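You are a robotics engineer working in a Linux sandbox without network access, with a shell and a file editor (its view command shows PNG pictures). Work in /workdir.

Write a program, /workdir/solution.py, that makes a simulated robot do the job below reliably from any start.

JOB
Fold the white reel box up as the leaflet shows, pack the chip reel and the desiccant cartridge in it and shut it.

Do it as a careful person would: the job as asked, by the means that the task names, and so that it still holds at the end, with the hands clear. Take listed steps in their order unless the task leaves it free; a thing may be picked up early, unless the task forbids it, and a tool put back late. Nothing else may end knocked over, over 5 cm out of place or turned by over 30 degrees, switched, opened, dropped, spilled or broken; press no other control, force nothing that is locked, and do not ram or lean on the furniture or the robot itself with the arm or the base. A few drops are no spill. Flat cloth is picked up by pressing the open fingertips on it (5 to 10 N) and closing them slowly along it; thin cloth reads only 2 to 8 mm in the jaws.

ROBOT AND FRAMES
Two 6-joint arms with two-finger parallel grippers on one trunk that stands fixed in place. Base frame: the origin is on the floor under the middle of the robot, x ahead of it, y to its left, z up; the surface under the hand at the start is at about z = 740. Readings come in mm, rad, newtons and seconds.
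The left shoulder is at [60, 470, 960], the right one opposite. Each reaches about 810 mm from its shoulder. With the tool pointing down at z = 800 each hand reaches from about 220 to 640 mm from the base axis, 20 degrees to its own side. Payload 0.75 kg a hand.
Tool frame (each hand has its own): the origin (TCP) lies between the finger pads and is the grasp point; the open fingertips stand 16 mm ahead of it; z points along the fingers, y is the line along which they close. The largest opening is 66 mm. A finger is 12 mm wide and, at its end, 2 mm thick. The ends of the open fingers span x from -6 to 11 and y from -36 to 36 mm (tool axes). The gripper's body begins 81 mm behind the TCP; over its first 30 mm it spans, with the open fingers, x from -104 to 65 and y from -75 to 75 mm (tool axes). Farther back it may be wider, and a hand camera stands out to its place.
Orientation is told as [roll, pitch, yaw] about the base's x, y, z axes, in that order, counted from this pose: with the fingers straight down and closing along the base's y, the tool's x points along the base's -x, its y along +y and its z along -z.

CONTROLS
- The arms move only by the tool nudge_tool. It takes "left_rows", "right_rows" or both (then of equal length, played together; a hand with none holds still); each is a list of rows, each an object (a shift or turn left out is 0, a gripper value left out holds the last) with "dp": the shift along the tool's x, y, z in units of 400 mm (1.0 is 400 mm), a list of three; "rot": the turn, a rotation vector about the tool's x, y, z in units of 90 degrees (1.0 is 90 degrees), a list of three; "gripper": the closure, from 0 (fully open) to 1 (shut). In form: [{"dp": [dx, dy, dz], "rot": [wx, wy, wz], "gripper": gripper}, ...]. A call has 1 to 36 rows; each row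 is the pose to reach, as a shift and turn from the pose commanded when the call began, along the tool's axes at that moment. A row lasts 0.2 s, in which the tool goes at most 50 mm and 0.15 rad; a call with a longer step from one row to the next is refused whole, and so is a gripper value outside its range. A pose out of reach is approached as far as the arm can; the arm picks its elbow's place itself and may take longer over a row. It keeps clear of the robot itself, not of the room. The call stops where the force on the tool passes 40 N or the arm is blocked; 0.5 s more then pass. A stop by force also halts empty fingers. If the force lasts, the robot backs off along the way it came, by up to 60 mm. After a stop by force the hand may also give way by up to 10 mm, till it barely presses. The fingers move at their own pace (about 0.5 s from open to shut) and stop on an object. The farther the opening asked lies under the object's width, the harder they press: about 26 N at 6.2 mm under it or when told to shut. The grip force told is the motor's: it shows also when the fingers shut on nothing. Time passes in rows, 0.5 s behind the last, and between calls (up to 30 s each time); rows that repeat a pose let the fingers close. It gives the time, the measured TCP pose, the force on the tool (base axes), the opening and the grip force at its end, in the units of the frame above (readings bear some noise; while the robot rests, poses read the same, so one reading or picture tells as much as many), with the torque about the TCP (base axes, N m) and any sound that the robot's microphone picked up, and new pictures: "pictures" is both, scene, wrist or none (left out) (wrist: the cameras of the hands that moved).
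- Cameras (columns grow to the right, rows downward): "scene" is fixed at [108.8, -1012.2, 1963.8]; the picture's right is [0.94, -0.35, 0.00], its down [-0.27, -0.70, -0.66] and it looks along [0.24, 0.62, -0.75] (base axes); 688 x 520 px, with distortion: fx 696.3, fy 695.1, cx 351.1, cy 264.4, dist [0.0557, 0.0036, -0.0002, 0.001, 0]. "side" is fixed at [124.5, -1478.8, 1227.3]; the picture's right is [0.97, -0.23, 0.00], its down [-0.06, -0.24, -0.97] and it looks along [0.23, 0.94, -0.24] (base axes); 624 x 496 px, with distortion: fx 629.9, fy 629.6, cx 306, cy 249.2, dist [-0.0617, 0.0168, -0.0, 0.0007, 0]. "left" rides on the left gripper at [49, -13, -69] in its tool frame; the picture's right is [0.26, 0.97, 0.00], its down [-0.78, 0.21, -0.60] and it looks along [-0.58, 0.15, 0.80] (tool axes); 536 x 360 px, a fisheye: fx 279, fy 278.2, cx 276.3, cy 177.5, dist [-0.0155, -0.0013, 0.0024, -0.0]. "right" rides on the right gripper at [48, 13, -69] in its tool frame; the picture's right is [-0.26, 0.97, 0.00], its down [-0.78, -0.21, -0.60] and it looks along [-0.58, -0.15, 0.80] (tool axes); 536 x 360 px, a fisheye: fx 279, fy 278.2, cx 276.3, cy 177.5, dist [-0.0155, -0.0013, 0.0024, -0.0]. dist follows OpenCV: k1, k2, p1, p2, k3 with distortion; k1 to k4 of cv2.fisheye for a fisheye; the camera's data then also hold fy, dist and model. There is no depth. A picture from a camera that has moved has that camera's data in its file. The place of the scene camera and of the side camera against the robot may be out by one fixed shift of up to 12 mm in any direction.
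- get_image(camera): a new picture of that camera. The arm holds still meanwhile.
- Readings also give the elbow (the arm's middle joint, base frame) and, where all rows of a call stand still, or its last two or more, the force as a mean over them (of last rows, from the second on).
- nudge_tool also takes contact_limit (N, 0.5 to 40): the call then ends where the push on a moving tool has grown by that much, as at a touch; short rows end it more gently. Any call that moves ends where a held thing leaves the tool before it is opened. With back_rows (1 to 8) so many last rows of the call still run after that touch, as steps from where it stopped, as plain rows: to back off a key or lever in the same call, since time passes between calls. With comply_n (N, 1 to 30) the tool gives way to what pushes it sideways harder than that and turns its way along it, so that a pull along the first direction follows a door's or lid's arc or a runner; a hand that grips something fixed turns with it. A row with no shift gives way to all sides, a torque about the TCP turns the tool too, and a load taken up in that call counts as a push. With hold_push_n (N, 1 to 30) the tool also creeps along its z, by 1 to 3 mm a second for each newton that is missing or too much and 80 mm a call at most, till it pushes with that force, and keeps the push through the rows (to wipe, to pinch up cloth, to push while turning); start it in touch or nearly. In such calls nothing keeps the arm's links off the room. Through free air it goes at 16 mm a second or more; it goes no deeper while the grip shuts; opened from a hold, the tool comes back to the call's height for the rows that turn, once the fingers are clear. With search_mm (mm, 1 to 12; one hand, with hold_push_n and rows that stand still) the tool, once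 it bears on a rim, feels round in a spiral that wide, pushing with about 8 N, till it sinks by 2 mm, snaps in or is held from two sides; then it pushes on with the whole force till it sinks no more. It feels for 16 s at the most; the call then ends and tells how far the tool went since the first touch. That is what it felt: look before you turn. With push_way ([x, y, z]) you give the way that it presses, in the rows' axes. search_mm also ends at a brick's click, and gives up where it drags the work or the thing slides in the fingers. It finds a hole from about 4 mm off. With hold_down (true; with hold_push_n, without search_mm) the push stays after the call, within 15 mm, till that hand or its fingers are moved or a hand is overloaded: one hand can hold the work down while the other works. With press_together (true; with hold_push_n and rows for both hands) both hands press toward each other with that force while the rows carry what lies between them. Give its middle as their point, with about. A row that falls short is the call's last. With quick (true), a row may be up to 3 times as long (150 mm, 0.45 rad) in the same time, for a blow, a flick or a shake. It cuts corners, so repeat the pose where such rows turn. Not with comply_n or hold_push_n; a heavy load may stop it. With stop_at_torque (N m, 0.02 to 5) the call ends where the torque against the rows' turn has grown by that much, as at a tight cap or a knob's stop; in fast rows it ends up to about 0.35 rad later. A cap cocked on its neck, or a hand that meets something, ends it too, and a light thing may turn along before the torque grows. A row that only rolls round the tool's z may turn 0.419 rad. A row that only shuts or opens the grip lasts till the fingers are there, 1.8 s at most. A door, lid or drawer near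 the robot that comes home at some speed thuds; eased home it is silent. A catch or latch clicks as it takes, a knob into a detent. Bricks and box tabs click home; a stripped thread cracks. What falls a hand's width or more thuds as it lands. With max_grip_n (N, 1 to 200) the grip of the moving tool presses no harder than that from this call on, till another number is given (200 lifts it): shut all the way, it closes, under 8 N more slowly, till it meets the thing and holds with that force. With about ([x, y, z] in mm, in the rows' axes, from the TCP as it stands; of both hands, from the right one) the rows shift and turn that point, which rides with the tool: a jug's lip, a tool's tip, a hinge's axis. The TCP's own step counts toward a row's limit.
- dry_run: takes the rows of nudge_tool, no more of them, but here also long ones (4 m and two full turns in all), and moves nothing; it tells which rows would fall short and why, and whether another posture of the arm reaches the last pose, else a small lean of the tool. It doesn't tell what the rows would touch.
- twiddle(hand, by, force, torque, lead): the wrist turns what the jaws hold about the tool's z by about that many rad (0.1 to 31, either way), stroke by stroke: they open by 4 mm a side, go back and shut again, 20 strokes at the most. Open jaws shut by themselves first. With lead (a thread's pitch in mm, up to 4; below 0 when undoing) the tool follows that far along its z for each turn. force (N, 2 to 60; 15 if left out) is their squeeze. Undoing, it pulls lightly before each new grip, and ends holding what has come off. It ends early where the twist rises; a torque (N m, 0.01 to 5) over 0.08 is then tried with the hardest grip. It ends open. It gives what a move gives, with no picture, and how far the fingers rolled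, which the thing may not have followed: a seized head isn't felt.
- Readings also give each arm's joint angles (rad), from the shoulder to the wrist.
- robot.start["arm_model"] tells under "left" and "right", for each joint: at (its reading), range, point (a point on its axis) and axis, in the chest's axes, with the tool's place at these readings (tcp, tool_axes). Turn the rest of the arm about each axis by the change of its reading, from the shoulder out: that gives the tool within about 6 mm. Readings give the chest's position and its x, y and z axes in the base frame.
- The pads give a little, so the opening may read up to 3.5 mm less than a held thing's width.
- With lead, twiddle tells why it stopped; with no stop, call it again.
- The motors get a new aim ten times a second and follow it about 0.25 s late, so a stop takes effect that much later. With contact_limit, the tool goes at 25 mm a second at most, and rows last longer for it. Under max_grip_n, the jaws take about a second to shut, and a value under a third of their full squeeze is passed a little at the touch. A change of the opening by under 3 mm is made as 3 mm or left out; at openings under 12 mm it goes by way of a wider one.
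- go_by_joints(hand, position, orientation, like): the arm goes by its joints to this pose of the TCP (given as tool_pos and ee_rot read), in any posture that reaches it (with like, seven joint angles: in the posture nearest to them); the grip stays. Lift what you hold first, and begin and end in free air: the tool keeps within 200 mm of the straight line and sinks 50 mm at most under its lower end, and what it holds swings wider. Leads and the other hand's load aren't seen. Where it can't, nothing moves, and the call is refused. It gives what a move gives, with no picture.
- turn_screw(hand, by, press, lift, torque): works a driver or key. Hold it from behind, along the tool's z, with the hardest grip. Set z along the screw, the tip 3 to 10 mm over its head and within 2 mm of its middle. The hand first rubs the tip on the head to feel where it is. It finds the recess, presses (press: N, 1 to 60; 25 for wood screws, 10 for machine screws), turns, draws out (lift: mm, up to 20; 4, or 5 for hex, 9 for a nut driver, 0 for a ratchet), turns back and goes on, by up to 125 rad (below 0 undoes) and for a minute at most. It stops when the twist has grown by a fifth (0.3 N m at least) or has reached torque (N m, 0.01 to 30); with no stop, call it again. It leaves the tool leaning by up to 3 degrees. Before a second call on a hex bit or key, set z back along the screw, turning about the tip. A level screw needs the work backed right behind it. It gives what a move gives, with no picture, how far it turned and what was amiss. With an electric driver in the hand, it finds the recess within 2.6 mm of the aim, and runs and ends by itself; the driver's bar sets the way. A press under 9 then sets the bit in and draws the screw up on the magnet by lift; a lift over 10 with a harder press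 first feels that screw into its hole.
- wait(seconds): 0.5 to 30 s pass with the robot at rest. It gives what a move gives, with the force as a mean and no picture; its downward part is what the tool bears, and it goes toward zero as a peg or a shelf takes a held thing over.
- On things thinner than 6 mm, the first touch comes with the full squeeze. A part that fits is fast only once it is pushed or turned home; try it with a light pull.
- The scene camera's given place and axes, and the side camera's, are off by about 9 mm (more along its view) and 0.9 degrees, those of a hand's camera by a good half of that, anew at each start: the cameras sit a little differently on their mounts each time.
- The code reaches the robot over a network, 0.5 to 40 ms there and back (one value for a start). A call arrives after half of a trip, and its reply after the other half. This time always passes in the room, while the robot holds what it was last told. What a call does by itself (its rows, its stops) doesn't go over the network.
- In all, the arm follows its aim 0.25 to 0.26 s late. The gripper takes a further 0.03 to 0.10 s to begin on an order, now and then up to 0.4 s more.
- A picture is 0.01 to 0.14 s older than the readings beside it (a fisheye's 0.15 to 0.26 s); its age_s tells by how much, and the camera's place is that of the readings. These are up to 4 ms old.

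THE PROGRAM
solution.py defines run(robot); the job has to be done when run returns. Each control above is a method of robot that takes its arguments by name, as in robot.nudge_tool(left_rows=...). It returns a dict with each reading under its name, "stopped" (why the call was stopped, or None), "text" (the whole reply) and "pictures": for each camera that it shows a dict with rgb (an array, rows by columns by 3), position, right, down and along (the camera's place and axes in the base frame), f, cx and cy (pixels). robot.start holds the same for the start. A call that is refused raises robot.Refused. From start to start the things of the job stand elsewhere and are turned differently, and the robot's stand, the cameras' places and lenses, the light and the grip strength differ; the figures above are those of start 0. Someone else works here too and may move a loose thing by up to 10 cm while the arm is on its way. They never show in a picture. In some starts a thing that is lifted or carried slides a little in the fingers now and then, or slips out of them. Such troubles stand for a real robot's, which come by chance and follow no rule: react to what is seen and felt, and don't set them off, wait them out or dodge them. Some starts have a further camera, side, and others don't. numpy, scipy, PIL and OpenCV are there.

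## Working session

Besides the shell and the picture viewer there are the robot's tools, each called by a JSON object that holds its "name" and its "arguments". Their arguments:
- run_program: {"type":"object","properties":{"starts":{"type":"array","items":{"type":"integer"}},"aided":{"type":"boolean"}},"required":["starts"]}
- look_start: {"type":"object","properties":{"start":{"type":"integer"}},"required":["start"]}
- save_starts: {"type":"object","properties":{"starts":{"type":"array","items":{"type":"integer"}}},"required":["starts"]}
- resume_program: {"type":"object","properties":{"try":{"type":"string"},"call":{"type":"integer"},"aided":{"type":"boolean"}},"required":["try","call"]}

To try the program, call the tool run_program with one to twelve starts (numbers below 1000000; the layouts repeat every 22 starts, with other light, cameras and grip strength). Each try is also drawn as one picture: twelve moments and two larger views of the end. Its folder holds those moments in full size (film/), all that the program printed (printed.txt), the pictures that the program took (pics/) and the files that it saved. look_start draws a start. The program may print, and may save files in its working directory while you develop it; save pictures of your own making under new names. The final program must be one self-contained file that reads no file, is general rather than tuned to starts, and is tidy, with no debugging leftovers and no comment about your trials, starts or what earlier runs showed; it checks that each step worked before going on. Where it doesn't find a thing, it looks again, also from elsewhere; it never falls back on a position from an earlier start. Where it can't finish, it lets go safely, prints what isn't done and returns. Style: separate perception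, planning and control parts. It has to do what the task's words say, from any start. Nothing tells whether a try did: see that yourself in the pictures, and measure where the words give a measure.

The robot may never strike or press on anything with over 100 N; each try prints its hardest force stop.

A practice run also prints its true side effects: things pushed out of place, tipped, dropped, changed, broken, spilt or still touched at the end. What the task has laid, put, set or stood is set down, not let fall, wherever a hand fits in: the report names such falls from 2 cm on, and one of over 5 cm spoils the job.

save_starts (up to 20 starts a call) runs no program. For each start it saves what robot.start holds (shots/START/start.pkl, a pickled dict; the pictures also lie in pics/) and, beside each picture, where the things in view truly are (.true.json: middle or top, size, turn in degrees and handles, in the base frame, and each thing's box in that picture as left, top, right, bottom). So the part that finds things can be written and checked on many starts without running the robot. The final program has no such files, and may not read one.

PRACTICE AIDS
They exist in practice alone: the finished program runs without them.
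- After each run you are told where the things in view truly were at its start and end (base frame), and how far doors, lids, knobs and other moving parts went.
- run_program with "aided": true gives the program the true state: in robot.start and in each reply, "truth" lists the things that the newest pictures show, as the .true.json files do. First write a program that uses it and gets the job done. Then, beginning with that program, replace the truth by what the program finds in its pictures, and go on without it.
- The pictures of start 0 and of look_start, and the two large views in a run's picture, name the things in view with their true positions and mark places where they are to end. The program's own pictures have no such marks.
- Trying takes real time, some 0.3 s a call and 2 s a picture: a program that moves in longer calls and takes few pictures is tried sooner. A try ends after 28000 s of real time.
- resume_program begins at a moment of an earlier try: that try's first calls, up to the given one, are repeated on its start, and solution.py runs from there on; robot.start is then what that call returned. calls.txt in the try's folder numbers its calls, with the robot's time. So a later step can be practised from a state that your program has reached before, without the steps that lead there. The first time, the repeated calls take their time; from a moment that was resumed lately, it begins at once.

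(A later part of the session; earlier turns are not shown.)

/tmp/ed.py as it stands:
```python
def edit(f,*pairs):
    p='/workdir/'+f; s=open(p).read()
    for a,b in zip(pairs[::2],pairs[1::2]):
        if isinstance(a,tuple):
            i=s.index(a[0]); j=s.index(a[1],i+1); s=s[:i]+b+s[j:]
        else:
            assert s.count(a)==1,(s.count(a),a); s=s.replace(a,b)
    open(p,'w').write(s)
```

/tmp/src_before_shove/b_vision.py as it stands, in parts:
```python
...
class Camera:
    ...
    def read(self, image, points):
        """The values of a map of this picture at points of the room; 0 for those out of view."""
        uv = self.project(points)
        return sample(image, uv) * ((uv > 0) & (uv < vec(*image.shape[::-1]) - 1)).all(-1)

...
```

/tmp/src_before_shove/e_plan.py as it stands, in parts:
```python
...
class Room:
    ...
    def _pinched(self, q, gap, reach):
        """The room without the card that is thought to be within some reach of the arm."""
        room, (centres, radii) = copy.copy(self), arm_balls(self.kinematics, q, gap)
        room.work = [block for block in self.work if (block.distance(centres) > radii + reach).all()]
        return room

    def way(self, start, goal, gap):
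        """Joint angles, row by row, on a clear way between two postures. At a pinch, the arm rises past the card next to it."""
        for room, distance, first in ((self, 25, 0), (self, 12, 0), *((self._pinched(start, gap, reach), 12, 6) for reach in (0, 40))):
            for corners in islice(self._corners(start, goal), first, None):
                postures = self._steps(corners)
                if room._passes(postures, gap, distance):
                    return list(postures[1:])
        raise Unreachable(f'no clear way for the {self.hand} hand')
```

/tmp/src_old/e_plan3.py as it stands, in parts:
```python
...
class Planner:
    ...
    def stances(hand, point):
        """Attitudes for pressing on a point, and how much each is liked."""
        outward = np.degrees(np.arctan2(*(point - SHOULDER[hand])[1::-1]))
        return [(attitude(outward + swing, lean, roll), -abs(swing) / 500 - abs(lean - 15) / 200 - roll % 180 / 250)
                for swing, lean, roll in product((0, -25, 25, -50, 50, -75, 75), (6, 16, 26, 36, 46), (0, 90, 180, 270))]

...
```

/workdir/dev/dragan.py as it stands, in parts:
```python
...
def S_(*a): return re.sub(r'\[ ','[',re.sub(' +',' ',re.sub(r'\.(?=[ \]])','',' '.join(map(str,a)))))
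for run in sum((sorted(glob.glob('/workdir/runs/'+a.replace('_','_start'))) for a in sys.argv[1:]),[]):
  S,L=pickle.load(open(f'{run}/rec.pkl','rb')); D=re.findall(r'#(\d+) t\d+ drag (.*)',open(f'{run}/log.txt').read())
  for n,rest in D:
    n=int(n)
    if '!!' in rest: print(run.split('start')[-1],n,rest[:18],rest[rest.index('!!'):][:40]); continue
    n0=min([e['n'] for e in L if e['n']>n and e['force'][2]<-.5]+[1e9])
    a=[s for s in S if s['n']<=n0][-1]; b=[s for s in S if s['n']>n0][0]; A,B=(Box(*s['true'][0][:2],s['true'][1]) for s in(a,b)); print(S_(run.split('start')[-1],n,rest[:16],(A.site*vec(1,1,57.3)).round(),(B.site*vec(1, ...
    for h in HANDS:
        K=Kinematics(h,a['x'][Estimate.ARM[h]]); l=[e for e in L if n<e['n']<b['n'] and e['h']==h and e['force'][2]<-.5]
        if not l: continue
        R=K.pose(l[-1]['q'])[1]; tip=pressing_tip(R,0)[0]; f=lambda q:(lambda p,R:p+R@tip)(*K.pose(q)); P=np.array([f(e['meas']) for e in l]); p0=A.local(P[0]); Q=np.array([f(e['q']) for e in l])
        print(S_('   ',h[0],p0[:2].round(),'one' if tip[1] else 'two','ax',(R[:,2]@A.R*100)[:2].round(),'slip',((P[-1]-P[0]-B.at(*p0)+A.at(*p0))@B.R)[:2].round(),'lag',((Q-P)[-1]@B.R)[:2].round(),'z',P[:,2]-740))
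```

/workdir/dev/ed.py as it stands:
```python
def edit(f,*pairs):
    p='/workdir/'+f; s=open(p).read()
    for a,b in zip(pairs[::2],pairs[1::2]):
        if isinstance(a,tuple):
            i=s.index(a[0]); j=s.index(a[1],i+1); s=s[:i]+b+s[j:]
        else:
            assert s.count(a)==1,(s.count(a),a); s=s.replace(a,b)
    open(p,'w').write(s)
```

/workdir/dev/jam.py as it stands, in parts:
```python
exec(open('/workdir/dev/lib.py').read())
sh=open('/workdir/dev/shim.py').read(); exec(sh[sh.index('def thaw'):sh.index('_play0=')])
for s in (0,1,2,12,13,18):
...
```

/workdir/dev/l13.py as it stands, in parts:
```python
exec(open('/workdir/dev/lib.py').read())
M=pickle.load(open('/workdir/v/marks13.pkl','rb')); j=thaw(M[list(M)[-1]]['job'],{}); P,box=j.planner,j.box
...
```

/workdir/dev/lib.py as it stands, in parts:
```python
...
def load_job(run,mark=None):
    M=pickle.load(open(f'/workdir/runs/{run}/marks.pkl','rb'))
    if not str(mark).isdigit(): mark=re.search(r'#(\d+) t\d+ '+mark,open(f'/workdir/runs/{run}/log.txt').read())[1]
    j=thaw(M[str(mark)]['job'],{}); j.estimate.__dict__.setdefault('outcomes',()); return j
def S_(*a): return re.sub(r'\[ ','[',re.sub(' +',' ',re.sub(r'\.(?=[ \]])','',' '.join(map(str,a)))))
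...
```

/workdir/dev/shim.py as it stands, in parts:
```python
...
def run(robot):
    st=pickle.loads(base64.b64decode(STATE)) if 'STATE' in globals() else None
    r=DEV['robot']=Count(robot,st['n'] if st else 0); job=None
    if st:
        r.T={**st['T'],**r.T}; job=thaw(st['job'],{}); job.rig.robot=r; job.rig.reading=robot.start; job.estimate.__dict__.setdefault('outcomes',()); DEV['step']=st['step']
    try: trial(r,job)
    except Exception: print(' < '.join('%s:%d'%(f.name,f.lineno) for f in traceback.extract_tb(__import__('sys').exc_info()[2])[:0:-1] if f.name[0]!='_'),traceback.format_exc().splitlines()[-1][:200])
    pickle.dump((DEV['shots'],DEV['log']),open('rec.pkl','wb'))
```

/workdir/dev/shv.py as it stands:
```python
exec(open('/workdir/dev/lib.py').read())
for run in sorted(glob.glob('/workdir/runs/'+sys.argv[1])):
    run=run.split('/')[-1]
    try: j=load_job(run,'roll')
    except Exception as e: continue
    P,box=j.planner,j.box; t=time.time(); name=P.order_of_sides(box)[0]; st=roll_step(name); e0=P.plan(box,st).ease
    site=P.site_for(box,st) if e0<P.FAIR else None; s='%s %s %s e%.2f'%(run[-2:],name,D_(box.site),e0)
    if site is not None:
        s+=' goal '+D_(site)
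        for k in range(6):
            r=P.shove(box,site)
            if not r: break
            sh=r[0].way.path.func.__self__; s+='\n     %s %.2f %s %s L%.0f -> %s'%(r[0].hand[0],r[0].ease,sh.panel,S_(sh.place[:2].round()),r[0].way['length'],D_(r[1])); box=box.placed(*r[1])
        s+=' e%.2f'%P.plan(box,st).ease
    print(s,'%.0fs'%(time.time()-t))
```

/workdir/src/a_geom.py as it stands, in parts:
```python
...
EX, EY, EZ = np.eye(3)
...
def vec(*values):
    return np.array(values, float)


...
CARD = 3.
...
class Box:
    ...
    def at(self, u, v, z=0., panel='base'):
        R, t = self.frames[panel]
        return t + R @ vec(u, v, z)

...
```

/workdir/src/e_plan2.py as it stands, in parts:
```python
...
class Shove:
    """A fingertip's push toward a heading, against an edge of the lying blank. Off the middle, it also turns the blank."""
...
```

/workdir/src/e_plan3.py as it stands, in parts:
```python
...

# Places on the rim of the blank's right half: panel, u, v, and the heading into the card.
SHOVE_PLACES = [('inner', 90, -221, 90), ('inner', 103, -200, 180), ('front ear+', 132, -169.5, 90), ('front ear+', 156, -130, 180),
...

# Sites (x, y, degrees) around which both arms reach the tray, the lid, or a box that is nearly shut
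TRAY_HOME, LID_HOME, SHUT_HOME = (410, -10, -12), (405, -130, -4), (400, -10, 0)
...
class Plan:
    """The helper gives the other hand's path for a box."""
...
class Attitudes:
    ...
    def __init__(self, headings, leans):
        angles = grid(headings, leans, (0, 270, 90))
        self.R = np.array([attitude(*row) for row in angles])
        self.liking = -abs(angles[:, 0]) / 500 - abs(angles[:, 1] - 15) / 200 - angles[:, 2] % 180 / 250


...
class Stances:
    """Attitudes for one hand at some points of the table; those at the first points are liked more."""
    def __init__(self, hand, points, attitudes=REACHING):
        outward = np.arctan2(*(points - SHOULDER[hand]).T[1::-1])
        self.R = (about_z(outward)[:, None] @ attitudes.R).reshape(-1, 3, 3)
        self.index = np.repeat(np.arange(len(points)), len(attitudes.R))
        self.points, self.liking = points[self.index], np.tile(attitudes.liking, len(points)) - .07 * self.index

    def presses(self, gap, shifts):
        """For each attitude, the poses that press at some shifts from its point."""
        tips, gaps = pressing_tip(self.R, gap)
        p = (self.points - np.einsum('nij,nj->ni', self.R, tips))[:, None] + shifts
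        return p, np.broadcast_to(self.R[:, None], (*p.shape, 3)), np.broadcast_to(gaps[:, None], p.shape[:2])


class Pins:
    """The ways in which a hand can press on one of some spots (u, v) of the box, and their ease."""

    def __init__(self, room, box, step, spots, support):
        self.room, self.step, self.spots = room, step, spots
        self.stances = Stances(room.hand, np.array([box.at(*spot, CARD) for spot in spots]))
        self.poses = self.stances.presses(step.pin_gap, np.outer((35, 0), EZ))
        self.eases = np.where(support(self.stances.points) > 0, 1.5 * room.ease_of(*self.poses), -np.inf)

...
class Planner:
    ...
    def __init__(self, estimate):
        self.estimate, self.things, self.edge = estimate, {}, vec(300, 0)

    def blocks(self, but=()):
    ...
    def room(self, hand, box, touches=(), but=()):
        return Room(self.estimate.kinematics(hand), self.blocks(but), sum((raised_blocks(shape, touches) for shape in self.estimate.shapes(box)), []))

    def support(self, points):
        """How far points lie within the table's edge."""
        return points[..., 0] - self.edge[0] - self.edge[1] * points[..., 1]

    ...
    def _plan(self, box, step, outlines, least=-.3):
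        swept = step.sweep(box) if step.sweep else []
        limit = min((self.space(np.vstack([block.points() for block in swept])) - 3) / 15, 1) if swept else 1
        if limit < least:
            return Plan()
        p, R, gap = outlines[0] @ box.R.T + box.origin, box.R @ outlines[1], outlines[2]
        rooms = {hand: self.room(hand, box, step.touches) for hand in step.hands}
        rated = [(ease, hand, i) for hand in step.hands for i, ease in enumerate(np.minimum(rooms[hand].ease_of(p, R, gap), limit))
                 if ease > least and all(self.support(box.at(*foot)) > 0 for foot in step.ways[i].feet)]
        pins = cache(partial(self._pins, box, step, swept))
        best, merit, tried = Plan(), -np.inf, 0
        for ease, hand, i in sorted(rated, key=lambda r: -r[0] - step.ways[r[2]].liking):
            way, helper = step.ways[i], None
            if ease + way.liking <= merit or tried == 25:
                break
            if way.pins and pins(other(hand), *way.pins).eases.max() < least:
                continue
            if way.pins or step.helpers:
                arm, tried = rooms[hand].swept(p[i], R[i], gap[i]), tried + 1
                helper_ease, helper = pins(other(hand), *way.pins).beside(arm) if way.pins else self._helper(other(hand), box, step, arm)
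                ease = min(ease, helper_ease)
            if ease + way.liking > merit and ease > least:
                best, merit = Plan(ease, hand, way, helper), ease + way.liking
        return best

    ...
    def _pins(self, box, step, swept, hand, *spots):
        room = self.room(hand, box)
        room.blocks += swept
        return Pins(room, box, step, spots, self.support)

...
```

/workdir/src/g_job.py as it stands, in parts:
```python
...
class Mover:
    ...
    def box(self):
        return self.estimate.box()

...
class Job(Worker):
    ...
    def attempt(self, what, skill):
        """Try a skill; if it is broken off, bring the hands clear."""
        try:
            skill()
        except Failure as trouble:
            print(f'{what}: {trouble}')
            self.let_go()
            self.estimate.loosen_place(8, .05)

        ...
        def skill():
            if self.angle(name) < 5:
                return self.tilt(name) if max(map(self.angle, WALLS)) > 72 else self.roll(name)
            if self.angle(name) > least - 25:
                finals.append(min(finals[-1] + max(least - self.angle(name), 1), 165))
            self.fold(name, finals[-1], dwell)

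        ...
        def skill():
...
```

```bash
cd /workdir && cat > /tmp/e.py <<'EOF'
exec(open('/workdir/dev/ed.py').read())
edit('src/e_plan.py', "        for room, distance, first in ((self, 25, 0), (self, 12, 0), *((self._pinched(start, gap, reach), 12, 6) for reach in (0, 40))):\n",
"        pinched = [(self._pinched(start, gap, reach), 8, 6) for reach in (0, 40)]\n        for room, distance, first in [(self, distance, 0) for distance in (25, 12, 8, 4)] + pinched:\n")
edit('src/e_plan3.py', '''        self.estimate, self.things, self.edge = estimate, {}, vec(300, 0)
''', '''        self.estimate, self.things, self.edge, self.setbacks = estimate, {}, vec(300, 0), 0

    def whims(self, count):
        """Changes to some likings, so that a skill that was broken off is tried in another way."""
        return np.random.default_rng(self.setbacks).uniform(-1, 1, count) * min(.1 * self.setbacks, .3)
''', '''        best, merit, tried = Plan(), -np.inf, 0
        for ease, hand, i in sorted(rated, key=lambda r: -r[0] - step.ways[r[2]].liking):
            way, helper = step.ways[i], None
            if ease + way.liking <= merit or tried == 25:''', '''        best, merit, tried, likings = Plan(), -np.inf, 0, [way.liking for way in step.ways] + self.whims(len(step.ways))
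        for ease, hand, i in sorted(rated, key=lambda r: -r[0] - likings[r[2]]):
            way, helper = step.ways[i], None
            if ease + likings[i] <= merit or tried == 25:''', '''            if ease + way.liking > merit and ease > least:
                best, merit = Plan(ease, hand, way, helper), ease + way.liking''', '''            if ease + likings[i] > merit and ease > least:
                best, merit = Plan(ease, hand, way, helper), ease + likings[i]''',
'''        room = self.room(hand, box)
        room.blocks += swept
        return Pins(room, box, step, spots, self.support)''', '''        room, stances = self.room(hand, box), Stances(hand, np.array([box.at(*spot, CARD) for spot in spots]))
        room.blocks += swept
        stances.liking += self.whims(len(stances.R))
        return Pins(room, step, spots, stances, self.support(stances.points) > 0)''',
'''    def __init__(self, room, box, step, spots, support):
        self.room, self.step, self.spots = room, step, spots
        self.stances = Stances(room.hand, np.array([box.at(*spot, CARD) for spot in spots]))
        self.poses = self.stances.presses(step.pin_gap, np.outer((35, 0), EZ))
        self.eases = np.where(support(self.stances.points) > 0,''', '''    def __init__(self, room, step, spots, stances, supported):
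        self.room, self.step, self.spots, self.stances = room, step, spots, stances
        self.poses = stances.presses(step.pin_gap, np.outer((35, 0), EZ))
        self.eases = np.where(supported,''')
edit('src/g_job.py', '''            skill()
        except Failure as trouble:
            print(f'{what}: {trouble}')
''', '''            skill()
            self.planner.setbacks = 0
        except Failure as trouble:
            print(f'{what}: {trouble}')
            self.planner.setbacks += 1
''')
edit('dev/shim.py', "job.estimate.__dict__.setdefault('outcomes',());", "job.estimate.__dict__.setdefault('outcomes',()); job.planner.__dict__.setdefault('setbacks',0);")
edit('dev/lib.py', "j.estimate.__dict__.setdefault('outcomes',());", "j.estimate.__dict__.setdefault('outcomes',()); j.planner.__dict__.setdefault('setbacks',0);")
EOF
python3 /tmp/e.py; dev/mk "free whole" && dev/fk 13 | tail -1 | cut -c1-1500; dev/mk "free whole" 122_start38 88
```

```text
bearings   edge [232.   0.];shove  to 311 344 182;shove  to 323 265 171;shove  to 336 136 172;shove  to 317 266 185;shove  to 360 202 166;shove  to 355 124 173;shove  to 350 194 171;shove  to 343 258 186;shove  to 388 192 166;shove  to 441 162 154;shove  to 447 183 160;shove  to 433 190 164;shove  to 379 206 180;shove  to 387 217 194;shove  to 411 195 186;shove  to 423 200 186;shove  to 426 209 185;roll side- {0.57 r a85f1s-24 };fold side- 151 18 {0.32 l a85f-1s-24l8 };tilt side+ {0.77 l a0f1s0 };fold side+ 151 18 {0.32 r a85f-1s-24l14 };carry  to 392 210 192;turn_ear back ear+ 147 {0.55 r h225l20f1 };carry  to 356 135 163;turn_ear back ear- 147 {0.84 r h225l20f1 };turn_ear front ear+ 147 {0.75 l h45l10f-1 };turn_ear front ear- 147 {0.76 l h0l0f-1 };carry  to 392 160 171;tilt front {0.11 r a60f-1s-30 };curl  {0.49 l f1s0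 };tuck  {0.49 l f-1s0 };seat_tabs  {1.00 l f1l0 };carry  to 405 205 177;tilt wing+ {0.53 l a60f1s0 };carry  to 405 205 184;fold wing+ 152 12 {0.66 r a280f1s0l14 };tilt wing- {0.30 l a-20f-1s0 };fold wing- 152 12 {0.21 r a330f-1s24l8 };tilt flap {0.25 l a0f1s0 };fold flap 124 0 {0.49 r a55f1s0l14 };carry  to 387 230 170;raise_lid  {0.28 r a40f-1s-12 };carry  to 346 24 172;carry  to 328 -90 173;transfer reel;lay_in reel;nudge_reel 45 13 3 {0.73 r h45f-1 };nudge_reel 135 12 3 {1.00 r h135f1 };transfer cartridge;lay_in cartridge;close_lid  {0.53 l l21 };END #594 t1714 cpu38 side+=90~1/0.0 side-=90~1/? back ear+=90~1/0.0 back ear-=90;
call 88
```

{"name": "resume_program", "arguments": {"try": "122_start38", "call": 88, "aided": true}}

```text
start 38: the program ran to its end; ended at 2685 s after 1084 calls; force stops 0; side effects: none; picture: runs/126_start38/film.png
truly, at the start (base frame, mm): white reel box middle [474.0, -109.0, 741.0], turned 36.0 degrees; chip reel middle [688.0, -412.0, 835.0], turned -32.0 degrees; white reel box inside top [473.0, -108.0, 743.0], turned 36.0 degrees; desiccant cartridge middle [380.0, 383.0, 748.0], turned -174.0 degrees; white reel box lid middle [317.0, 109.0, 741.0], turned to 0.0 degrees (shut 90.0, open 0.0); white reel box back wall middle [394.0, 2.0, 741.0], turned to -0.0 degrees (shut 90.0, open 0.0); white reel box right lid wing middle [414.0, 184.0, 741.0], turned to 0.0 degrees (shut 90.0, open 0.0); white reel box left lid wing middle [216.0, 41.0, 741.0], turned to 0.0 degrees (shut 90.0, open 0.0); white reel box right back ear middle [502.0, 79.0, 741.0], turned to 0.0 degrees (shut 90.0, open 0.0); white reel box lid flap middle [242.0, 213.0, 741.0], turned to 0.0 degrees (shut 90.0, open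 0.0); white reel box left back ear middle [287.0, -75.0, 741.0], turned to 0.0 degrees (shut 90.0, open 0.0); white reel box right side middle [582.0, -32.0, 741.0], turned to 0.0 degrees (shut 90.0, open 0.0); white reel box left side middle [367.0, -186.0, 741.0], turned to 0.0 degrees (shut 90.0, open 0.0)
truly, at the end (base frame, mm): white reel box middle [418.0, -8.0, 741.0], turned 2.0 degrees; chip reel middle [418.0, -4.0, 752.0], turned -10.0 degrees; white reel box inside top [418.0, -6.0, 743.0], turned 2.0 degrees; desiccant cartridge middle [417.0, -6.0, 770.0], turned -88.0 degrees; white reel box wall top middle [421.0, -117.0, 793.0], turned to 86.5 degrees (shut 90.0, open 0.0); white reel box front wall middle [422.0, -120.0, 767.0], turned to 89.5 degrees (shut 90.0, open 0.0); white reel box left front ear middle [344.0, -119.0, 767.0], turned to 89.6 degrees (shut 90.0, open 0.0); white reel box inner wall middle [421.0, -113.0, 768.0], turned to 92.7 degrees (shut 90.0, open 0.0); white reel box lid flap middle [421.0, -108.0, 765.0], turned to 85.7 degrees (shut 90.0, open 0.0); white reel box back wall middle [415.0, 105.0, 767.0], turned to 87.6 degrees (shut 90.0, open 0.0); white reel box right front ear middle [498.0, -114.0, 767.0], turned to 89.6 degrees (shut 90.0, open 0.0); white reel box left back ear middle [337.0, 98.0, 767.0], turned to 89.5 degrees (shut 90.0, open 0.0); white reel box right back ear middle [493.0, 103.0, 767.0], turned to 89.5 degrees (shut 90.0, open 0.0); reel holder middle [687.0, -411.0, 761.0], turned -122.0 degrees
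truly, parts that move: white reel box lid turns from 90 (shut) to 0 (open) degrees: 0 at the start, -4.7 to 94.1 on the way, 94.1 at the end; white reel box back wall turns from 90 (shut) to 0 (open) degrees: -0 at the start, -3.5 to 90.5 on the way, 87.6 at the end; white reel box right lid wing turns from 90 (shut) to 0 (open) degrees: 0 at the start, 0 to 157.3 on the way, 93.5 at the end; white reel box left lid wing turns from 90 (shut) to 0 (open) degrees: 0 at the start, 0 to 155.4 on the way, 92.2 at the end; white reel box right back ear turns from 90 (shut) to 0 (open) degrees: 0 at the start, -71.2 to 147.4 on the way, 89.5 at the end; white reel box lid flap turns from 90 (shut) to 0 (open) degrees: 0 at the start, 0 to 122.3 on the way, 85.7 at the end; white reel box left back ear turns from 90 (shut) to 0 (open) degrees: 0 at the start, -62.4 to 143 on the way, 89.5 at the end; white reel box right side turns from 90 (shut) to 0 (open) degrees: 0 at the start, 0 to 158.6 on the way, 91 at the end
step 8
```

```bash
cd /workdir && cat dev/lg.py | head -30; grep -E "shove|=>  E" runs/126_start38/log.txt | head -40 | sed 's/ [rl][0-9]*:[0-9.X]*//g; s/E([^)]*)//; s/ t[0-9]*//' | cut -c1-50 | tr '\n' ' ' | sed 's/  */ /g'; python3 dev/lg.py '126*' | grep -v shove | cut -c1-150
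```

```text
# usage: lg.py RUN_startN [from to] : compact log
import sys,re,glob,numpy as np
for d in sorted(glob.glob('/workdir/runs/'+sys.argv[1])):
    print('=====',d.split('/')[-1]); t=open(d+'/log.txt').read(); lo,hi=(int(sys.argv[2]),int(sys.argv[3])) if len(sys.argv)>3 else (0,9999)
    if len(sys.argv)<5: t=re.sub(r' ?[lrs]\d+:(0\.[6789]\d|1\.00)','',t)
    E=np.array([[float(v) for v in m] for m in re.findall(r'E\((\S+?),(\S+?),(\S+?)\)',t)] or [[0,0,0]]); g=np.median(E,0)
    t=re.sub(r' ?E\((\S+?),(\S+?),(\S+?)\)',lambda m:(lambda d:' E(%.0f,%.0f,%.0f)'%tuple(d) if (abs(d)>[2.5,2.5,1]).any() else '')(np.array([float(v) for v in m.groups()])-g),t); t=re.sub(r'\[\d+ -?\d+ y-?\d+ \]','',t); t=re.sub(r' s\d+:0\.\d\d','',t)
    t=re.sub(r'\n +=>',' =>',t); t=re.sub(r'\n +\n','\n',t); t=re.sub(r' t\d+ ',' ',t); t=re.sub(r'~[012]/','/',t)
    t=re.sub(r'<STOP stopped in row (\d+) \((.)\w+ hand\): (?:the )?(\w+)[^>]*>',r'<STOP \2\1 \3>',t); t=re.sub(r'!!stopped in row.*?at (\d+) N.*?measured one',r'!!\1N',t)
    t=t.replace('back ear','bE').replace('front ear','fE').replace('turn_ear','ear').replace(' <held thing>','').replace('<click>','<c>'); t=re.sub(r'(\d)\.\d\b',r'\1',t)
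    t=re.sub(r'front=(\S+) top=(\S+) inner=',r'\1 \2 ',t); last={}
    def off(m):
        k,v=m[1],(int(m[2]),int(m[3])); o=last.get(k); last[k]=v
        return '' if o and abs(o[1]-v[1])<4 or k in('top','inner') or v[0]<-5 else m[0]
    t=re.sub(r' OFF (\S+) (-?\d+)/(-?\d+)',off,t); t=re.sub(r'  +',' ',t)
    for l in t.splitlines():
        m=re.match(r'#(\d+)',l)
        if l.startswith('END'): print(l[:17])
        elif (lo<=int(m[1])<=hi if m else len(sys.argv)>4): print(re.sub(r'(\S+)( .*=> )\1=',r'\1\2',l))
 => [474 -109 y36 ] => [481 -152 y32 ] #88 shove to 482 -146 30 => [518 -119 y38 ] #112 shove to 513 -115 38 => [514 -115 y37 ] #128 shove to 430 -75 14 => [501 -105 y34 ] #170 shove to 427 -69 13 => [490 -96 y31 ] #212 shove to 423 -60 12 => [477 -83 y28 ] #254 shove to 419 -52 11 => [451 -7 y18 ] #270 shove to 447 -4 20 => [455 -24 y14 ] #286 shove to 441 -127 -11 => [459 -39 y10 ] #328 shove to 442 -128 -11 => [460 -53 y7 ] #370 shove to 443 -128 -11 => [460 -71 y3 ] #412 shove to 444 -126 -11 => [460 -71 y3 ] => [481 -89 y-11 ] #428 shove to 464 -74 -14 => [480 -90 y-11 ] => [451 -76 y-18 ] #473 shove to 448 -78 -18 => [452 -64 y-17 ] #497 shove to 448 -62 -17 => [432 -55 y-22 ] #513 shove to 426 -60 -23 => [434 -61 y-25 ] #529 shove to 429 -61 -25 => [433 -8 y-12 ] {0.71 r a-60f-1s20 E(-5,-1,0 => [410 -128 y-5 ] {1.00 r a0f1s0 E(-3,-3,-0.4 => [428 -126 y-4 ] {1.00 r a0f1s0 E(-5,-0,-0.3 => [410 -204 y-4 ] {1.00 r a0f1s20 E(-4,-1,-0. => [414 -207 y-3 ] ===== 126_start38
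#88 roll side+ {0.26 l a0f1s12} => 3/2? => r79:X => r81:X
#473 roll side+ {0.90 l a85f1s-12} => 8/9
#566 fold side+ 151 18 {0.94 r a-85f1s12l14} => 95/94
#589 tilt side- {0.68 r a-70f-1s0} => 8/8? => {0.71 r a-60f-1s20}
#607 carry to 428 -10 -12
#607 fold side- 151 18 {0.53 l a85f1s-12l14} => 88/86?
#640 fold side- 152 18 {0.49 l a85f1s-12l14} => 94/93?
#661 ear bE+ 147 {0.26 l h315l20f-1} => 87/87?
#684 ear bE- 147 {1.00 l h225l10f-1} => 86/84
#707 ear fE+ 147 {1.00 r h0l10f1} => 82/82
#730 ear fE+ 151 {1.00 r h45l10f1} => 90/89
#750 ear fE- 147 {0.69 r h315l20f-1} => 83/83
#770 ear fE- 151 {1.00 r h0l10f1} => 85/85
#790 tilt front {0.44 l a60f-1s30} => 13/9 -1/0 -1/0
#808 curl {0.35 r f-1s0} => 46/47 30/31 4/1 OFF fE+ 86/92
#830 fold side+ 97 {0.65 r a-85f1s12l14}
#843 tuck {0.74 r f1s12} <c> <c> => 89/89 85/80 94/98
#871 seat_tabs {1.00 r f1l0} => 89/89 85/89 94/89 => {1.00 r a0f1s0}
#881 carry to 405 -130 -4
#881 tilt wing+ r141:0.58 {0.59 r a-20f-1s0} => 11/10
#910 fold wing+ 152 12 {0.52 l a280f-1s-24l8} => 94/94 => {1.00 r a0f1s0}
#931 carry to 423 -130 -4
#931 tilt wing- {0.62 r a-20f-1s0} => 10/10 => {1.00 r a0f1s20}
#960 carry to 405 -205 -4
#960 fold wing- 152 12 {0.70 l a280f-1s0l14} => 92/92 => r156:X
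#992 tilt flap r158:X r159:X {0.63 r a0f-1s0} => 8/8
#1020 fold flap 124 0 {0.85 l a55f1s0l14} => 63/61 => bE+=87/86 => bE-=85/84
#1046 raise_lid {0.35 l a-40f1s0} => back=33/36? lid=12/8
#1069 transfer reel fit(10,-0,2 q0.19) fit(8,-10,2 q0.40)
#1069 lay_in reel => => in box [ 5 -1] [ 5. 0. 12.] fit(5,-2,0 q0.69)
#1112 nudge_reel 315 5 -3 {1.00 r h315f1} => => in box [0 2] [-0. 4. 12.] fit(1,3,0 q0.76) => {0.87 r a0f-1s0}
#1123 carry to 400 -10 0
#1134 transfer cartridge fit(1,-5,-0 q0.81)
#1123 lay_in cartridge => => in box [-0 1] [-2. 3. 30.] fit(0,-3,-2 q-0.00) fit(-0,1,45 q0.76) fit(-0,1,0 q0.76) fit(-0,1,-45 q0.76)
#1147 close_lid {0.69 r l21} => 89/94? E(-5,2,-1) OFF flap 31/86
END #1172 cpu102 
```

```bash
cd /workdir && sed -i "s/t\\\\d+ drag/t\\\\d+ shove/" dev/dragan.py && sed -i "s/'z',P\[:,2\]-740))/'z',P[:,2]-740,'F',np.round([e['F'][2] for e in l])))/" dev/dragan.py && python3 dev/dragan.py '126_*' | tr '\n' ' ' | sed 's/ 38 \([0-9]* to\)/\n\1/g'
```

```text
38 88 to 482 -146 30 [474 -109 36] [481 -152 32]  l [128 378] two ax [-9 26] slip [17 -21] lag [-3 5] z [0.6 0.7 1 0.7 1.2] F [14 3 14 8 -3]
112 to 513 -115 38 [481 -152 32] [518 -119 38]  r [-175 -52] two ax [-28 0] slip [14 7] lag [-3 -1] z [1.2 1 0.8 1 0.9] F [15 10 9 12 6]
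128 to 430 -75 14 [518 -119 38] [514 -115 37]  r [-127 -181] two ax [-8 -26] slip [-105 158] lag [-5 19] z [0.7 1 1.4 1.4 1.5] F [11 9 11 9 8]
170 to 427 -69 13 [514 -115 37] [501 -105 34]  r [-126 -179] two ax [-7 -27] slip [-100 138] lag [-7 16] z [0.7 0.8 1.3 1.1 1.4] F [11 9 10 12 11]
212 to 423 -60 12 [501 -105 34] [490 -96 31]  r [-130 -180] two ax [-18 -21] slip [-89 126] lag [-6 13] z [0.7 1 1.1 1.1 1.1] F [12 5 9 11 8]
254 to 419 -52 11 [490 -96 31] [477 -83 28]  r [-127 -181] two ax [-16 -23] slip [-85 110] lag [-9 13] z [0.6 1 1.1 1.2 1.4] F [10 8 9 7 9]
270 to 447 -4 20 [477 -83 28] [451 -7 18]  r [-142 -180] two ax [-13 -24] slip [12 10] lag [-3 -0] z [0.9 0.9 0.8 0.9 0.9] F [14 10 9 8 2]
286 to 441 -127 -11 [451 -7 18] [455 -24 14]  l [56 437] two ax [-24 -13] slip [140 -184] lag [1 4] z [1.3 1.2 1 1 1.2] F [15 10 5 5 1]
328 to 442 -128 -11 [455 -24 14] [459 -39 10]  l [57 437] two ax [-23 -15] slip [126 -150] lag [-5 -5] z [1 1.4 3.3 0.7 0.8] F [15 3 4 6 7]
370 to 443 -128 -11 [459 -39 10] [460 -53 7]  l [55 436] two ax [-23 -16] slip [112 -128] lag [-4 -3] z [1.1 1.9 3.4 0.8 1 ] F [16 3 7 9 5]
412 to 444 -126 -11 [460 -53 7] [460 -71 3]  l [56 437] two ax [-22 -17] slip [92 -99] lag [-3 1] z [1.2 3.7 1.8 1.7 1.5] F [13 3 4 5 -3]
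428 to 464 -74 -14 [460 -71 3] [481 -89 -11]  l [-111 400] two ax [-28 -2] slip [16 13] lag [-2 2] z [1.1 1.8 1.2 1.3 1 ] F [19 3 6 8 9]
473 to 448 -78 -18 [480 -90 -11] [451 -76 -18]  r [115 -205] one ax [-9 -5] slip [-11 -1] lag [-12 8] z [-0 0.6 0.5 0.6 0.5] F [14 3 6 7 5]
497 to 448 -62 -17 [451 -76 -18] [452 -64 -17]  r [91 -235] two ax [4 -27] slip [-4 11] lag [-4 3] z [0.6 0.8 0.7 0.6 0.6] F [12 11 5 9 8]
513 to 426 -60 -23 [452 -64 -17] [432 -55 -22]  r [114 -196] two ax [18 -21] slip [-14 -14] lag [-13 2] z [0.3 0.6 0.6 0.8 0.8] F [10 5 8 10 9]
529 to 429 -61 -25 [432 -55 -22] [434 -61 -25]  l [-104 405] two ax [-27 -3] slip [6 -6] lag [-2 -4] z [0.9 0.9 1.2 0.9 1 ] F [10 7 6 6 8] 
```

```bash
cd /workdir && cat > /tmp/e.py <<'EOF'
exec(open('/workdir/dev/ed.py').read())
edit('src/e_plan3.py', ("# Places on the rim", "# Sites (x, y, degrees)"), '''# Pushes on the blank's right half, square to an edge or into a notch, so that the fingertip cannot slide off: panel, u, v, heading.
PUSHES = [('inner', 60, -224, 90), ('front ear+', 118, -169.5, 90), ('front ear+', 112, -171, 112), ('front ear+', 108, -173, 135),
          ('front ear+', 105, -177, 158), ('inner', 104, -184, 180), ('front ear+', 156, -122, 180), ('side+', 158, -50, 180),
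          ('side+', 158, 40, 180), ('back ear+', 156, 122, 180), ('wing+', 145.5, 240, 180), ('wing+', 145.5, 325, 180),
          ('wing+', 115, 364, 249), ('wing+', 103, 375, 223), ('flap', 96, 387, 197), ('flap', 55, 418.5, 270)]
SHOVES = [Shove(*push) for push in PUSHES] + [Shove(panel.replace('+', '-'), -u, v, 180 - heading) for panel, u, v, heading in PUSHES]

''')
EOF
python3 /tmp/e.py; python3 dev/shv.py '122*' | sed 's/^ *[rl] .* L/L/' | tr '\n' ';' | sed 's/  */ /g; s/s;/s\n/g'; dev/mk "free whole" && dev/fk 13 22 | tail -1 | sed 's/shove  to//g'
```

```text
26 side+ [365 -95 -5] e-inf goal [410 90 9];L75 -> [366 -19 -12];L59 -> [390 37 -1];L48 -> [397 85 3];L9 -> [410 90 6];L7 -> [407 89 9] e0.28 8s
28 side+ [461 -10 -5] e0.08 goal [428 -35 -12];L20 -> [452 -28 -6];L13 -> [430 -25 -11];L9 -> [427 -33 -12] e0.74 3s
30 side+ [475 -7 14] e-0.20 goal [482 40 17];L47 -> [482 40 14];L7 -> [479 39 16] e0.81 7s
31 side+ [415 -113 10] e-0.30 goal [428 -35 -12];L26 -> [404 -88 5];L54 -> [418 -37 5];L38 -> [430 -48 -10];L8 -> [429 -40 -12] e0.80 3s
32 side+ [461 -58 26] e-inf goal [428 -35 -12];L130 -> [392 59 2];L96 -> [424 148 1];L78 -> [410 71 -6];L64 -> [429 9 -5];L32 -> [421 -22 -8];L11 -> [424 -33 -7] e-0.12 3s
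33 side+ [445 83 -3] e0.61 1s
36 side+ [416 -127 24] e-inf goal [428 -60 9];L54 -> [384 -81 14];L108 -> [399 26 13];L90 -> [400 -65 5];L10 -> [415 -60 8];L7 -> [426 -58 11] e0.42 4s
37 side+ [467 -78 15] e-0.12 goal [446 -35 -5];L41 -> [446 -40 8];L24 -> [454 -47 -2];L9 -> [452 -37 -4] e0.14 5s
38 side+ [473 -106 36] e-inf goal [446 -60 -19];L78 -> [415 -49 21];L55 -> [323 -64 -2];L6 -> [313 -64 -5];L10 -> [299 -58 -8];L15 -> [285 -45 -11];L22 -> [268 -25 -15] e-inf 5s
39 side+ [410 62 -21] e0.45 0s
41 side+ [407 -66 6] e-inf goal [428 -35 -12];L130 -> [442 58 5];L92 -> [431 -34 -3];L18 -> [438 -34 -9];L5 -> [429 -33 -12] e0.77 3s
42 side+ [394 -138 6] e-inf goal [428 -35 -12];L130 -> [430 -14 5];L31 -> [439 -23 -8];L13 -> [435 -36 -9];L5 -> [427 -34 -11] e0.69 2s
bearings   edge [232.   0.]; 324 328 175; 311 264 181; 318 209 175; 312 266 180; 318 209 175; 312 269 180; 306 303 183; 319 205 174; 306 314 183; 320 205 173; 307 320 183; 320 205 172; 309 326 183; 321 206 171; 310 332 182; 320 257 175; 312 331 182; 320 257 175; 312 335 181; 321 259 174; 313 339 181;
```

```bash
cd /workdir && tail -4 runs/126_start38/log.txt | cut -c1-420; sed -n '/^class Estimate/,$p' src/b_vision.py
```

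```text
   => in box [-0.2  1.5] [-2.  3. 30.] fit(0,-3,-2 q-0.00) fit(-0,1,45 q0.76) fit(-0,1,0 q0.76) fit(-0,1,-45 q0.76)
#1147 t2604 close_lid  r185:0.79 {0.69 r l21 E(-6,-1,-0.1)} r186:0.89
   => lid=89~1/94.1? E(-9,1,-1.3)[418 -8 y2 ] OFF flap 31/86 l187:0.89
END #1172 t2685 cpu102 side+=93~1/91.0? side-=94~1/89.8? back ear+=90~2/89.5 back ear-=90~2/89.5 front ear+=90~6/89.6 front ear-=89~6/89.6 front=89~2/89.5 top=89~4/86.5 inner=98~5/92.7 back=91~1/87.6 lid=89~1/94.1? wing+=95~2/93.5? wing-=94~2/92.2? flap=31~2/85.7
class Estimate:
    """A Kalman filter whose measurements are the edges of the box in pictures.
    Outcomes are sets of angles with their spreads, the likeliest first, among which the next picture decides."""
    ARM = {'left': slice(0, 11), 'right': slice(11, 22)}
    SCENE, PLACE, ANGLES, JITTER = slice(22, 28), slice(28, 31), slice(31, 45), slice(45, 51)
    JITTER_SPREAD = vec(.6, .6, .8, .003, .003, .003)

    def __init__(self):
        self.x, self.outcomes = np.r_[Kinematics.USUAL, Kinematics.USUAL, np.zeros(29)], ()
        self.P = np.diag(np.r_[Kinematics.SPREAD, Kinematics.SPREAD, 8, 8, 8, .012, .012, .012, 12, 12, .03,
                               np.full(len(HINGES), .1), self.JITTER_SPREAD] ** 2)

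    def kinematics(self, hand, x=None):
        return Kinematics(hand, (self.x if x is None else x)[self.ARM[hand]])

    def box(self, x=None):
        x = self.x if x is None else x
        return Box(*x[self.PLACE], dict(zip(HINGES, x[self.ANGLES])))

    def shapes(self, box):
        """The shapes that a box may have until the next picture."""
        return [box.folded({name: angle for name, (angle, _) in outcome.items()}) for outcome in self.outcomes] or [box]

    def _reset(self, index, value, spread):
        self.P[index, :] = self.P[:, index] = 0
        self.x[index], self.P[index, index] = value, spread ** 2

    def expect_place(self, x, y, yaw, spread, yaw_spread):
        for i, value, s in zip(range(51)[self.PLACE], (x, y, yaw), (spread, spread, yaw_spread)):
            self._reset(i, value, s)

    def loosen_place(self, spread, yaw_spread):
        self.P[self.PLACE, self.PLACE] += np.diag(vec(spread, spread, yaw_spread) ** 2)

    def expect_angle(self, name, value, spread):
        self._reset(self.ANGLES.start + HINGES.index(name), value, spread)

    def expect(self, angles):
        for name, (value, spread) in angles.items():
            self.expect_angle(name, value, spread)

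    def loosen_angle(self, name, spread):
        i = self.ANGLES.start + HINGES.index(name)
        self.P[i, i] += spread ** 2

    def angle_spread(self, name):
        i = self.ANGLES.start + HINGES.index(name)
        return np.sqrt(self.P[i, i])

    def in_doubt(self, name):
        return self.angle_spread(name) > 3.2

    def camera(self, shot, x=None):
        """The camera of a shot in the base frame, and the twists by which the state moves it."""
        x = self.x if x is None else x
        twists = np.zeros((51, 6))
        if shot.q is None:
            part, camera, pivot = self.SCENE, shot.camera, shot.camera.p
        else:
            arm = self.kinematics(shot.source, x)
            pivot, R = arm.pose(shot.q)
            part, camera = self.JITTER, shot.camera.moved(R, pivot)
            twists[self.ARM[shot.source]] = arm.twists(shot.q)
        twists[part] = [slide(a) for a in np.eye(3)] + [twist(a, pivot) for a in np.eye(3)]
        return camera.nudged(x[part], pivot), twists

    def _sensitivity(self, box, twists, points, panel, gradient):
        """Change of some pixel coordinates of points on the box with each entry of the state."""
        twists = -twists
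        twists[self.PLACE] = slide(EX), slide(EY), twist(EZ, box.origin)
        twists[self.ANGLES] = [np.radians(twist(*box.hinges[name])) for name in HINGES]
        J = np.c_[np.cross(points, gradient), gradient] @ twists.T
        J[:, self.ANGLES] *= CARRIES[panel]
        return J

    def _search(self, shot, panels):
        """The likely state that puts the outline of some panels best on the border between card and mat."""
        box, (camera, twists) = self.box(), self.camera(shot)
        edges = Edges(box, camera, panels)
        chosen = np.flatnonzero((edges.kind < SCORE) & ~edges.backed)[::2]
        if len(chosen) < 10:
            return self.x, 0.
        points, uv, normals = edges.points[chosen], edges.uv[chosen], edges.normals[chosen]
        gradient = camera.gradient(points)
        J = np.stack([self._sensitivity(box, twists, points, edges.panel[chosen], gradient[:, i]) for i in (0, 1)], 1)
        root = np.linalg.cholesky(self.P + 1e-12 * np.eye(51))
        _, gains, modes = np.linalg.svd(J.reshape(-1, 51) @ root, full_matrices=False)
        doubt = gains[0] / np.sqrt(len(chosen))
        if doubt < 2.5:
            return self.x, doubt
        modes = root @ modes[:8].T
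        motion, rng = J @ modes, np.random.default_rng(0)
        mean, spread = np.zeros(8), 1.3 * np.eye(8)
        for width in np.geomspace(max(doubt / 3, 2), 1.5, 5):
            trials = mean + rng.standard_normal((1500, 8)) @ spread
            moved = uv + np.einsum('nik,tk->tni', motion, trials)
            card, step = blur(shot.tones.card, width), normals * 1.5 * width
            merit = (sample(card, moved - step) - sample(card, moved + step)).sum(1) - (trials ** 2).sum(1)
            best = trials[np.argsort(-merit)[:40]]
            mean, spread = best[:10].mean(0), 1.2 * np.linalg.cholesky(np.cov(best.T) + 1e-5 * np.eye(8)).T
        return self.x + modes @ mean, doubt

    def _scan(self, shot, x, name):
        """The angle of a hinge, if the picture tells it beyond doubt."""
        box, camera, spread = self.box(x), self.camera(shot, x)[0], self.angle_spread(name)
        changes = np.arange(-3 * spread - 3, 3 * spread + 3, 1.5)
        merit = -(changes / spread) ** 2 / 3
        for i, change in enumerate(changes):
            edges = Edges(box.folded({name: box.angles[name] + change}), camera, CARRIES[:, HINGES.index(name)])
            _, strength, covered = edges.measure(shot.tones, 1.5)
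            merit[i] += (np.clip(strength / .25, 0, 1) - .35) @ (~covered * np.where(edges.panel == NAMES.index(name), 1, .6))
        best = changes[np.argmax(merit)]
        rivals = merit[abs(changes - best) > 9]
        return box.angles[name] + best if merit.max() > max(rivals.max(initial=0), 0) + 2 else None

    def _refine(self, shot, x, panels, reaches):
        prior = np.linalg.inv(self.P)
        for reach in reaches:
            box, (camera, twists) = self.box(x), self.camera(shot, x)
            edges = Edges(box, camera, panels)
            offsets, strength, covered = edges.measure(shot.tones, reach)
            J = self._sensitivity(box, twists, edges.points, edges.panel, edges.gradient)
            found, softness = strength > .13, edges.scale * vec(.4, 1.5, .7, .5)[edges.kind]
            trust = found / (1.5 + 4 * softness ** 2)
            tolerance = max(reach / 5, .7) + softness
            step = np.zeros(51)
            for _ in range(6):
                weight = trust / (1 + ((offsets - J @ step) / tolerance) ** 2) ** 2
                information = J.T @ (J * weight[:, None]) + prior
                step = np.linalg.solve(information, J.T @ (weight * offsets) - prior @ (x - self.x))
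            x = x + step
        matched = found & (abs(offsets - J @ step) < 1.2 + softness)
        counted = ~covered & (edges.kind != SCORE)
        return x, np.linalg.inv(information), Fit(matched[counted])

    def fit(self, shot):
        """The state and covariance that a shot gives, and how well they fit it. Panels whose angles are
        in doubt count only after a scan has found them."""
        self.x[self.JITTER] = self.P[self.JITTER, :] = self.P[:, self.JITTER] = 0
        self.P[self.JITTER, self.JITTER] = np.diag(self.JITTER_SPREAD ** 2)
        loose = np.array([self.in_doubt(name) for name in HINGES])
        x, doubt = self._search(shot, ~CARRIES[:, loose].any(1))
        x = self._refine(shot, x, ~CARRIES[:, loose].any(1), (12, 8, 6, 4) if doubt > 2.5 and shot.q is not None else (6, 4))[0]
        for i in np.flatnonzero(loose):
            angle = self._scan(shot, x, HINGES[i]) if (CARRIES[i + 1] & loose).sum() == 1 else None
            if angle is not None:
                x[self.ANGLES.start + i], loose[i] = angle, False
        return self._refine(shot, x, ~CARRIES[:, loose].any(1), (3, 3))

    def _fit_outcome(self, shot, outcome):
        """A box far from its expected place has been moved, which says nothing about the arms' errors."""
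        trial = copy.deepcopy(self)
        trial.expect(outcome)
        x, P, fit = trial.fit(shot)
        if ((x - trial.x) ** 2 < 5 * np.diag(trial.P))[self.PLACE].all():
            return x, P, fit
        trial.expect_place(*x[self.PLACE], 8, .03)
        return trial.fit(shot)

    def update(self, shot, share=.55, count=18):
        """Take a shot in if the model fits it."""
        x, P, fit = max((self._fit_outcome(shot, outcome) for outcome in self.outcomes or [{}]), key=lambda found: (found[2].matched - .6).sum())
        if fit.share() < share or fit.count() < count:
            return None
        self.x, self.P, self.outcomes = x, (P + P.T) / 2, ()
        return fit
```

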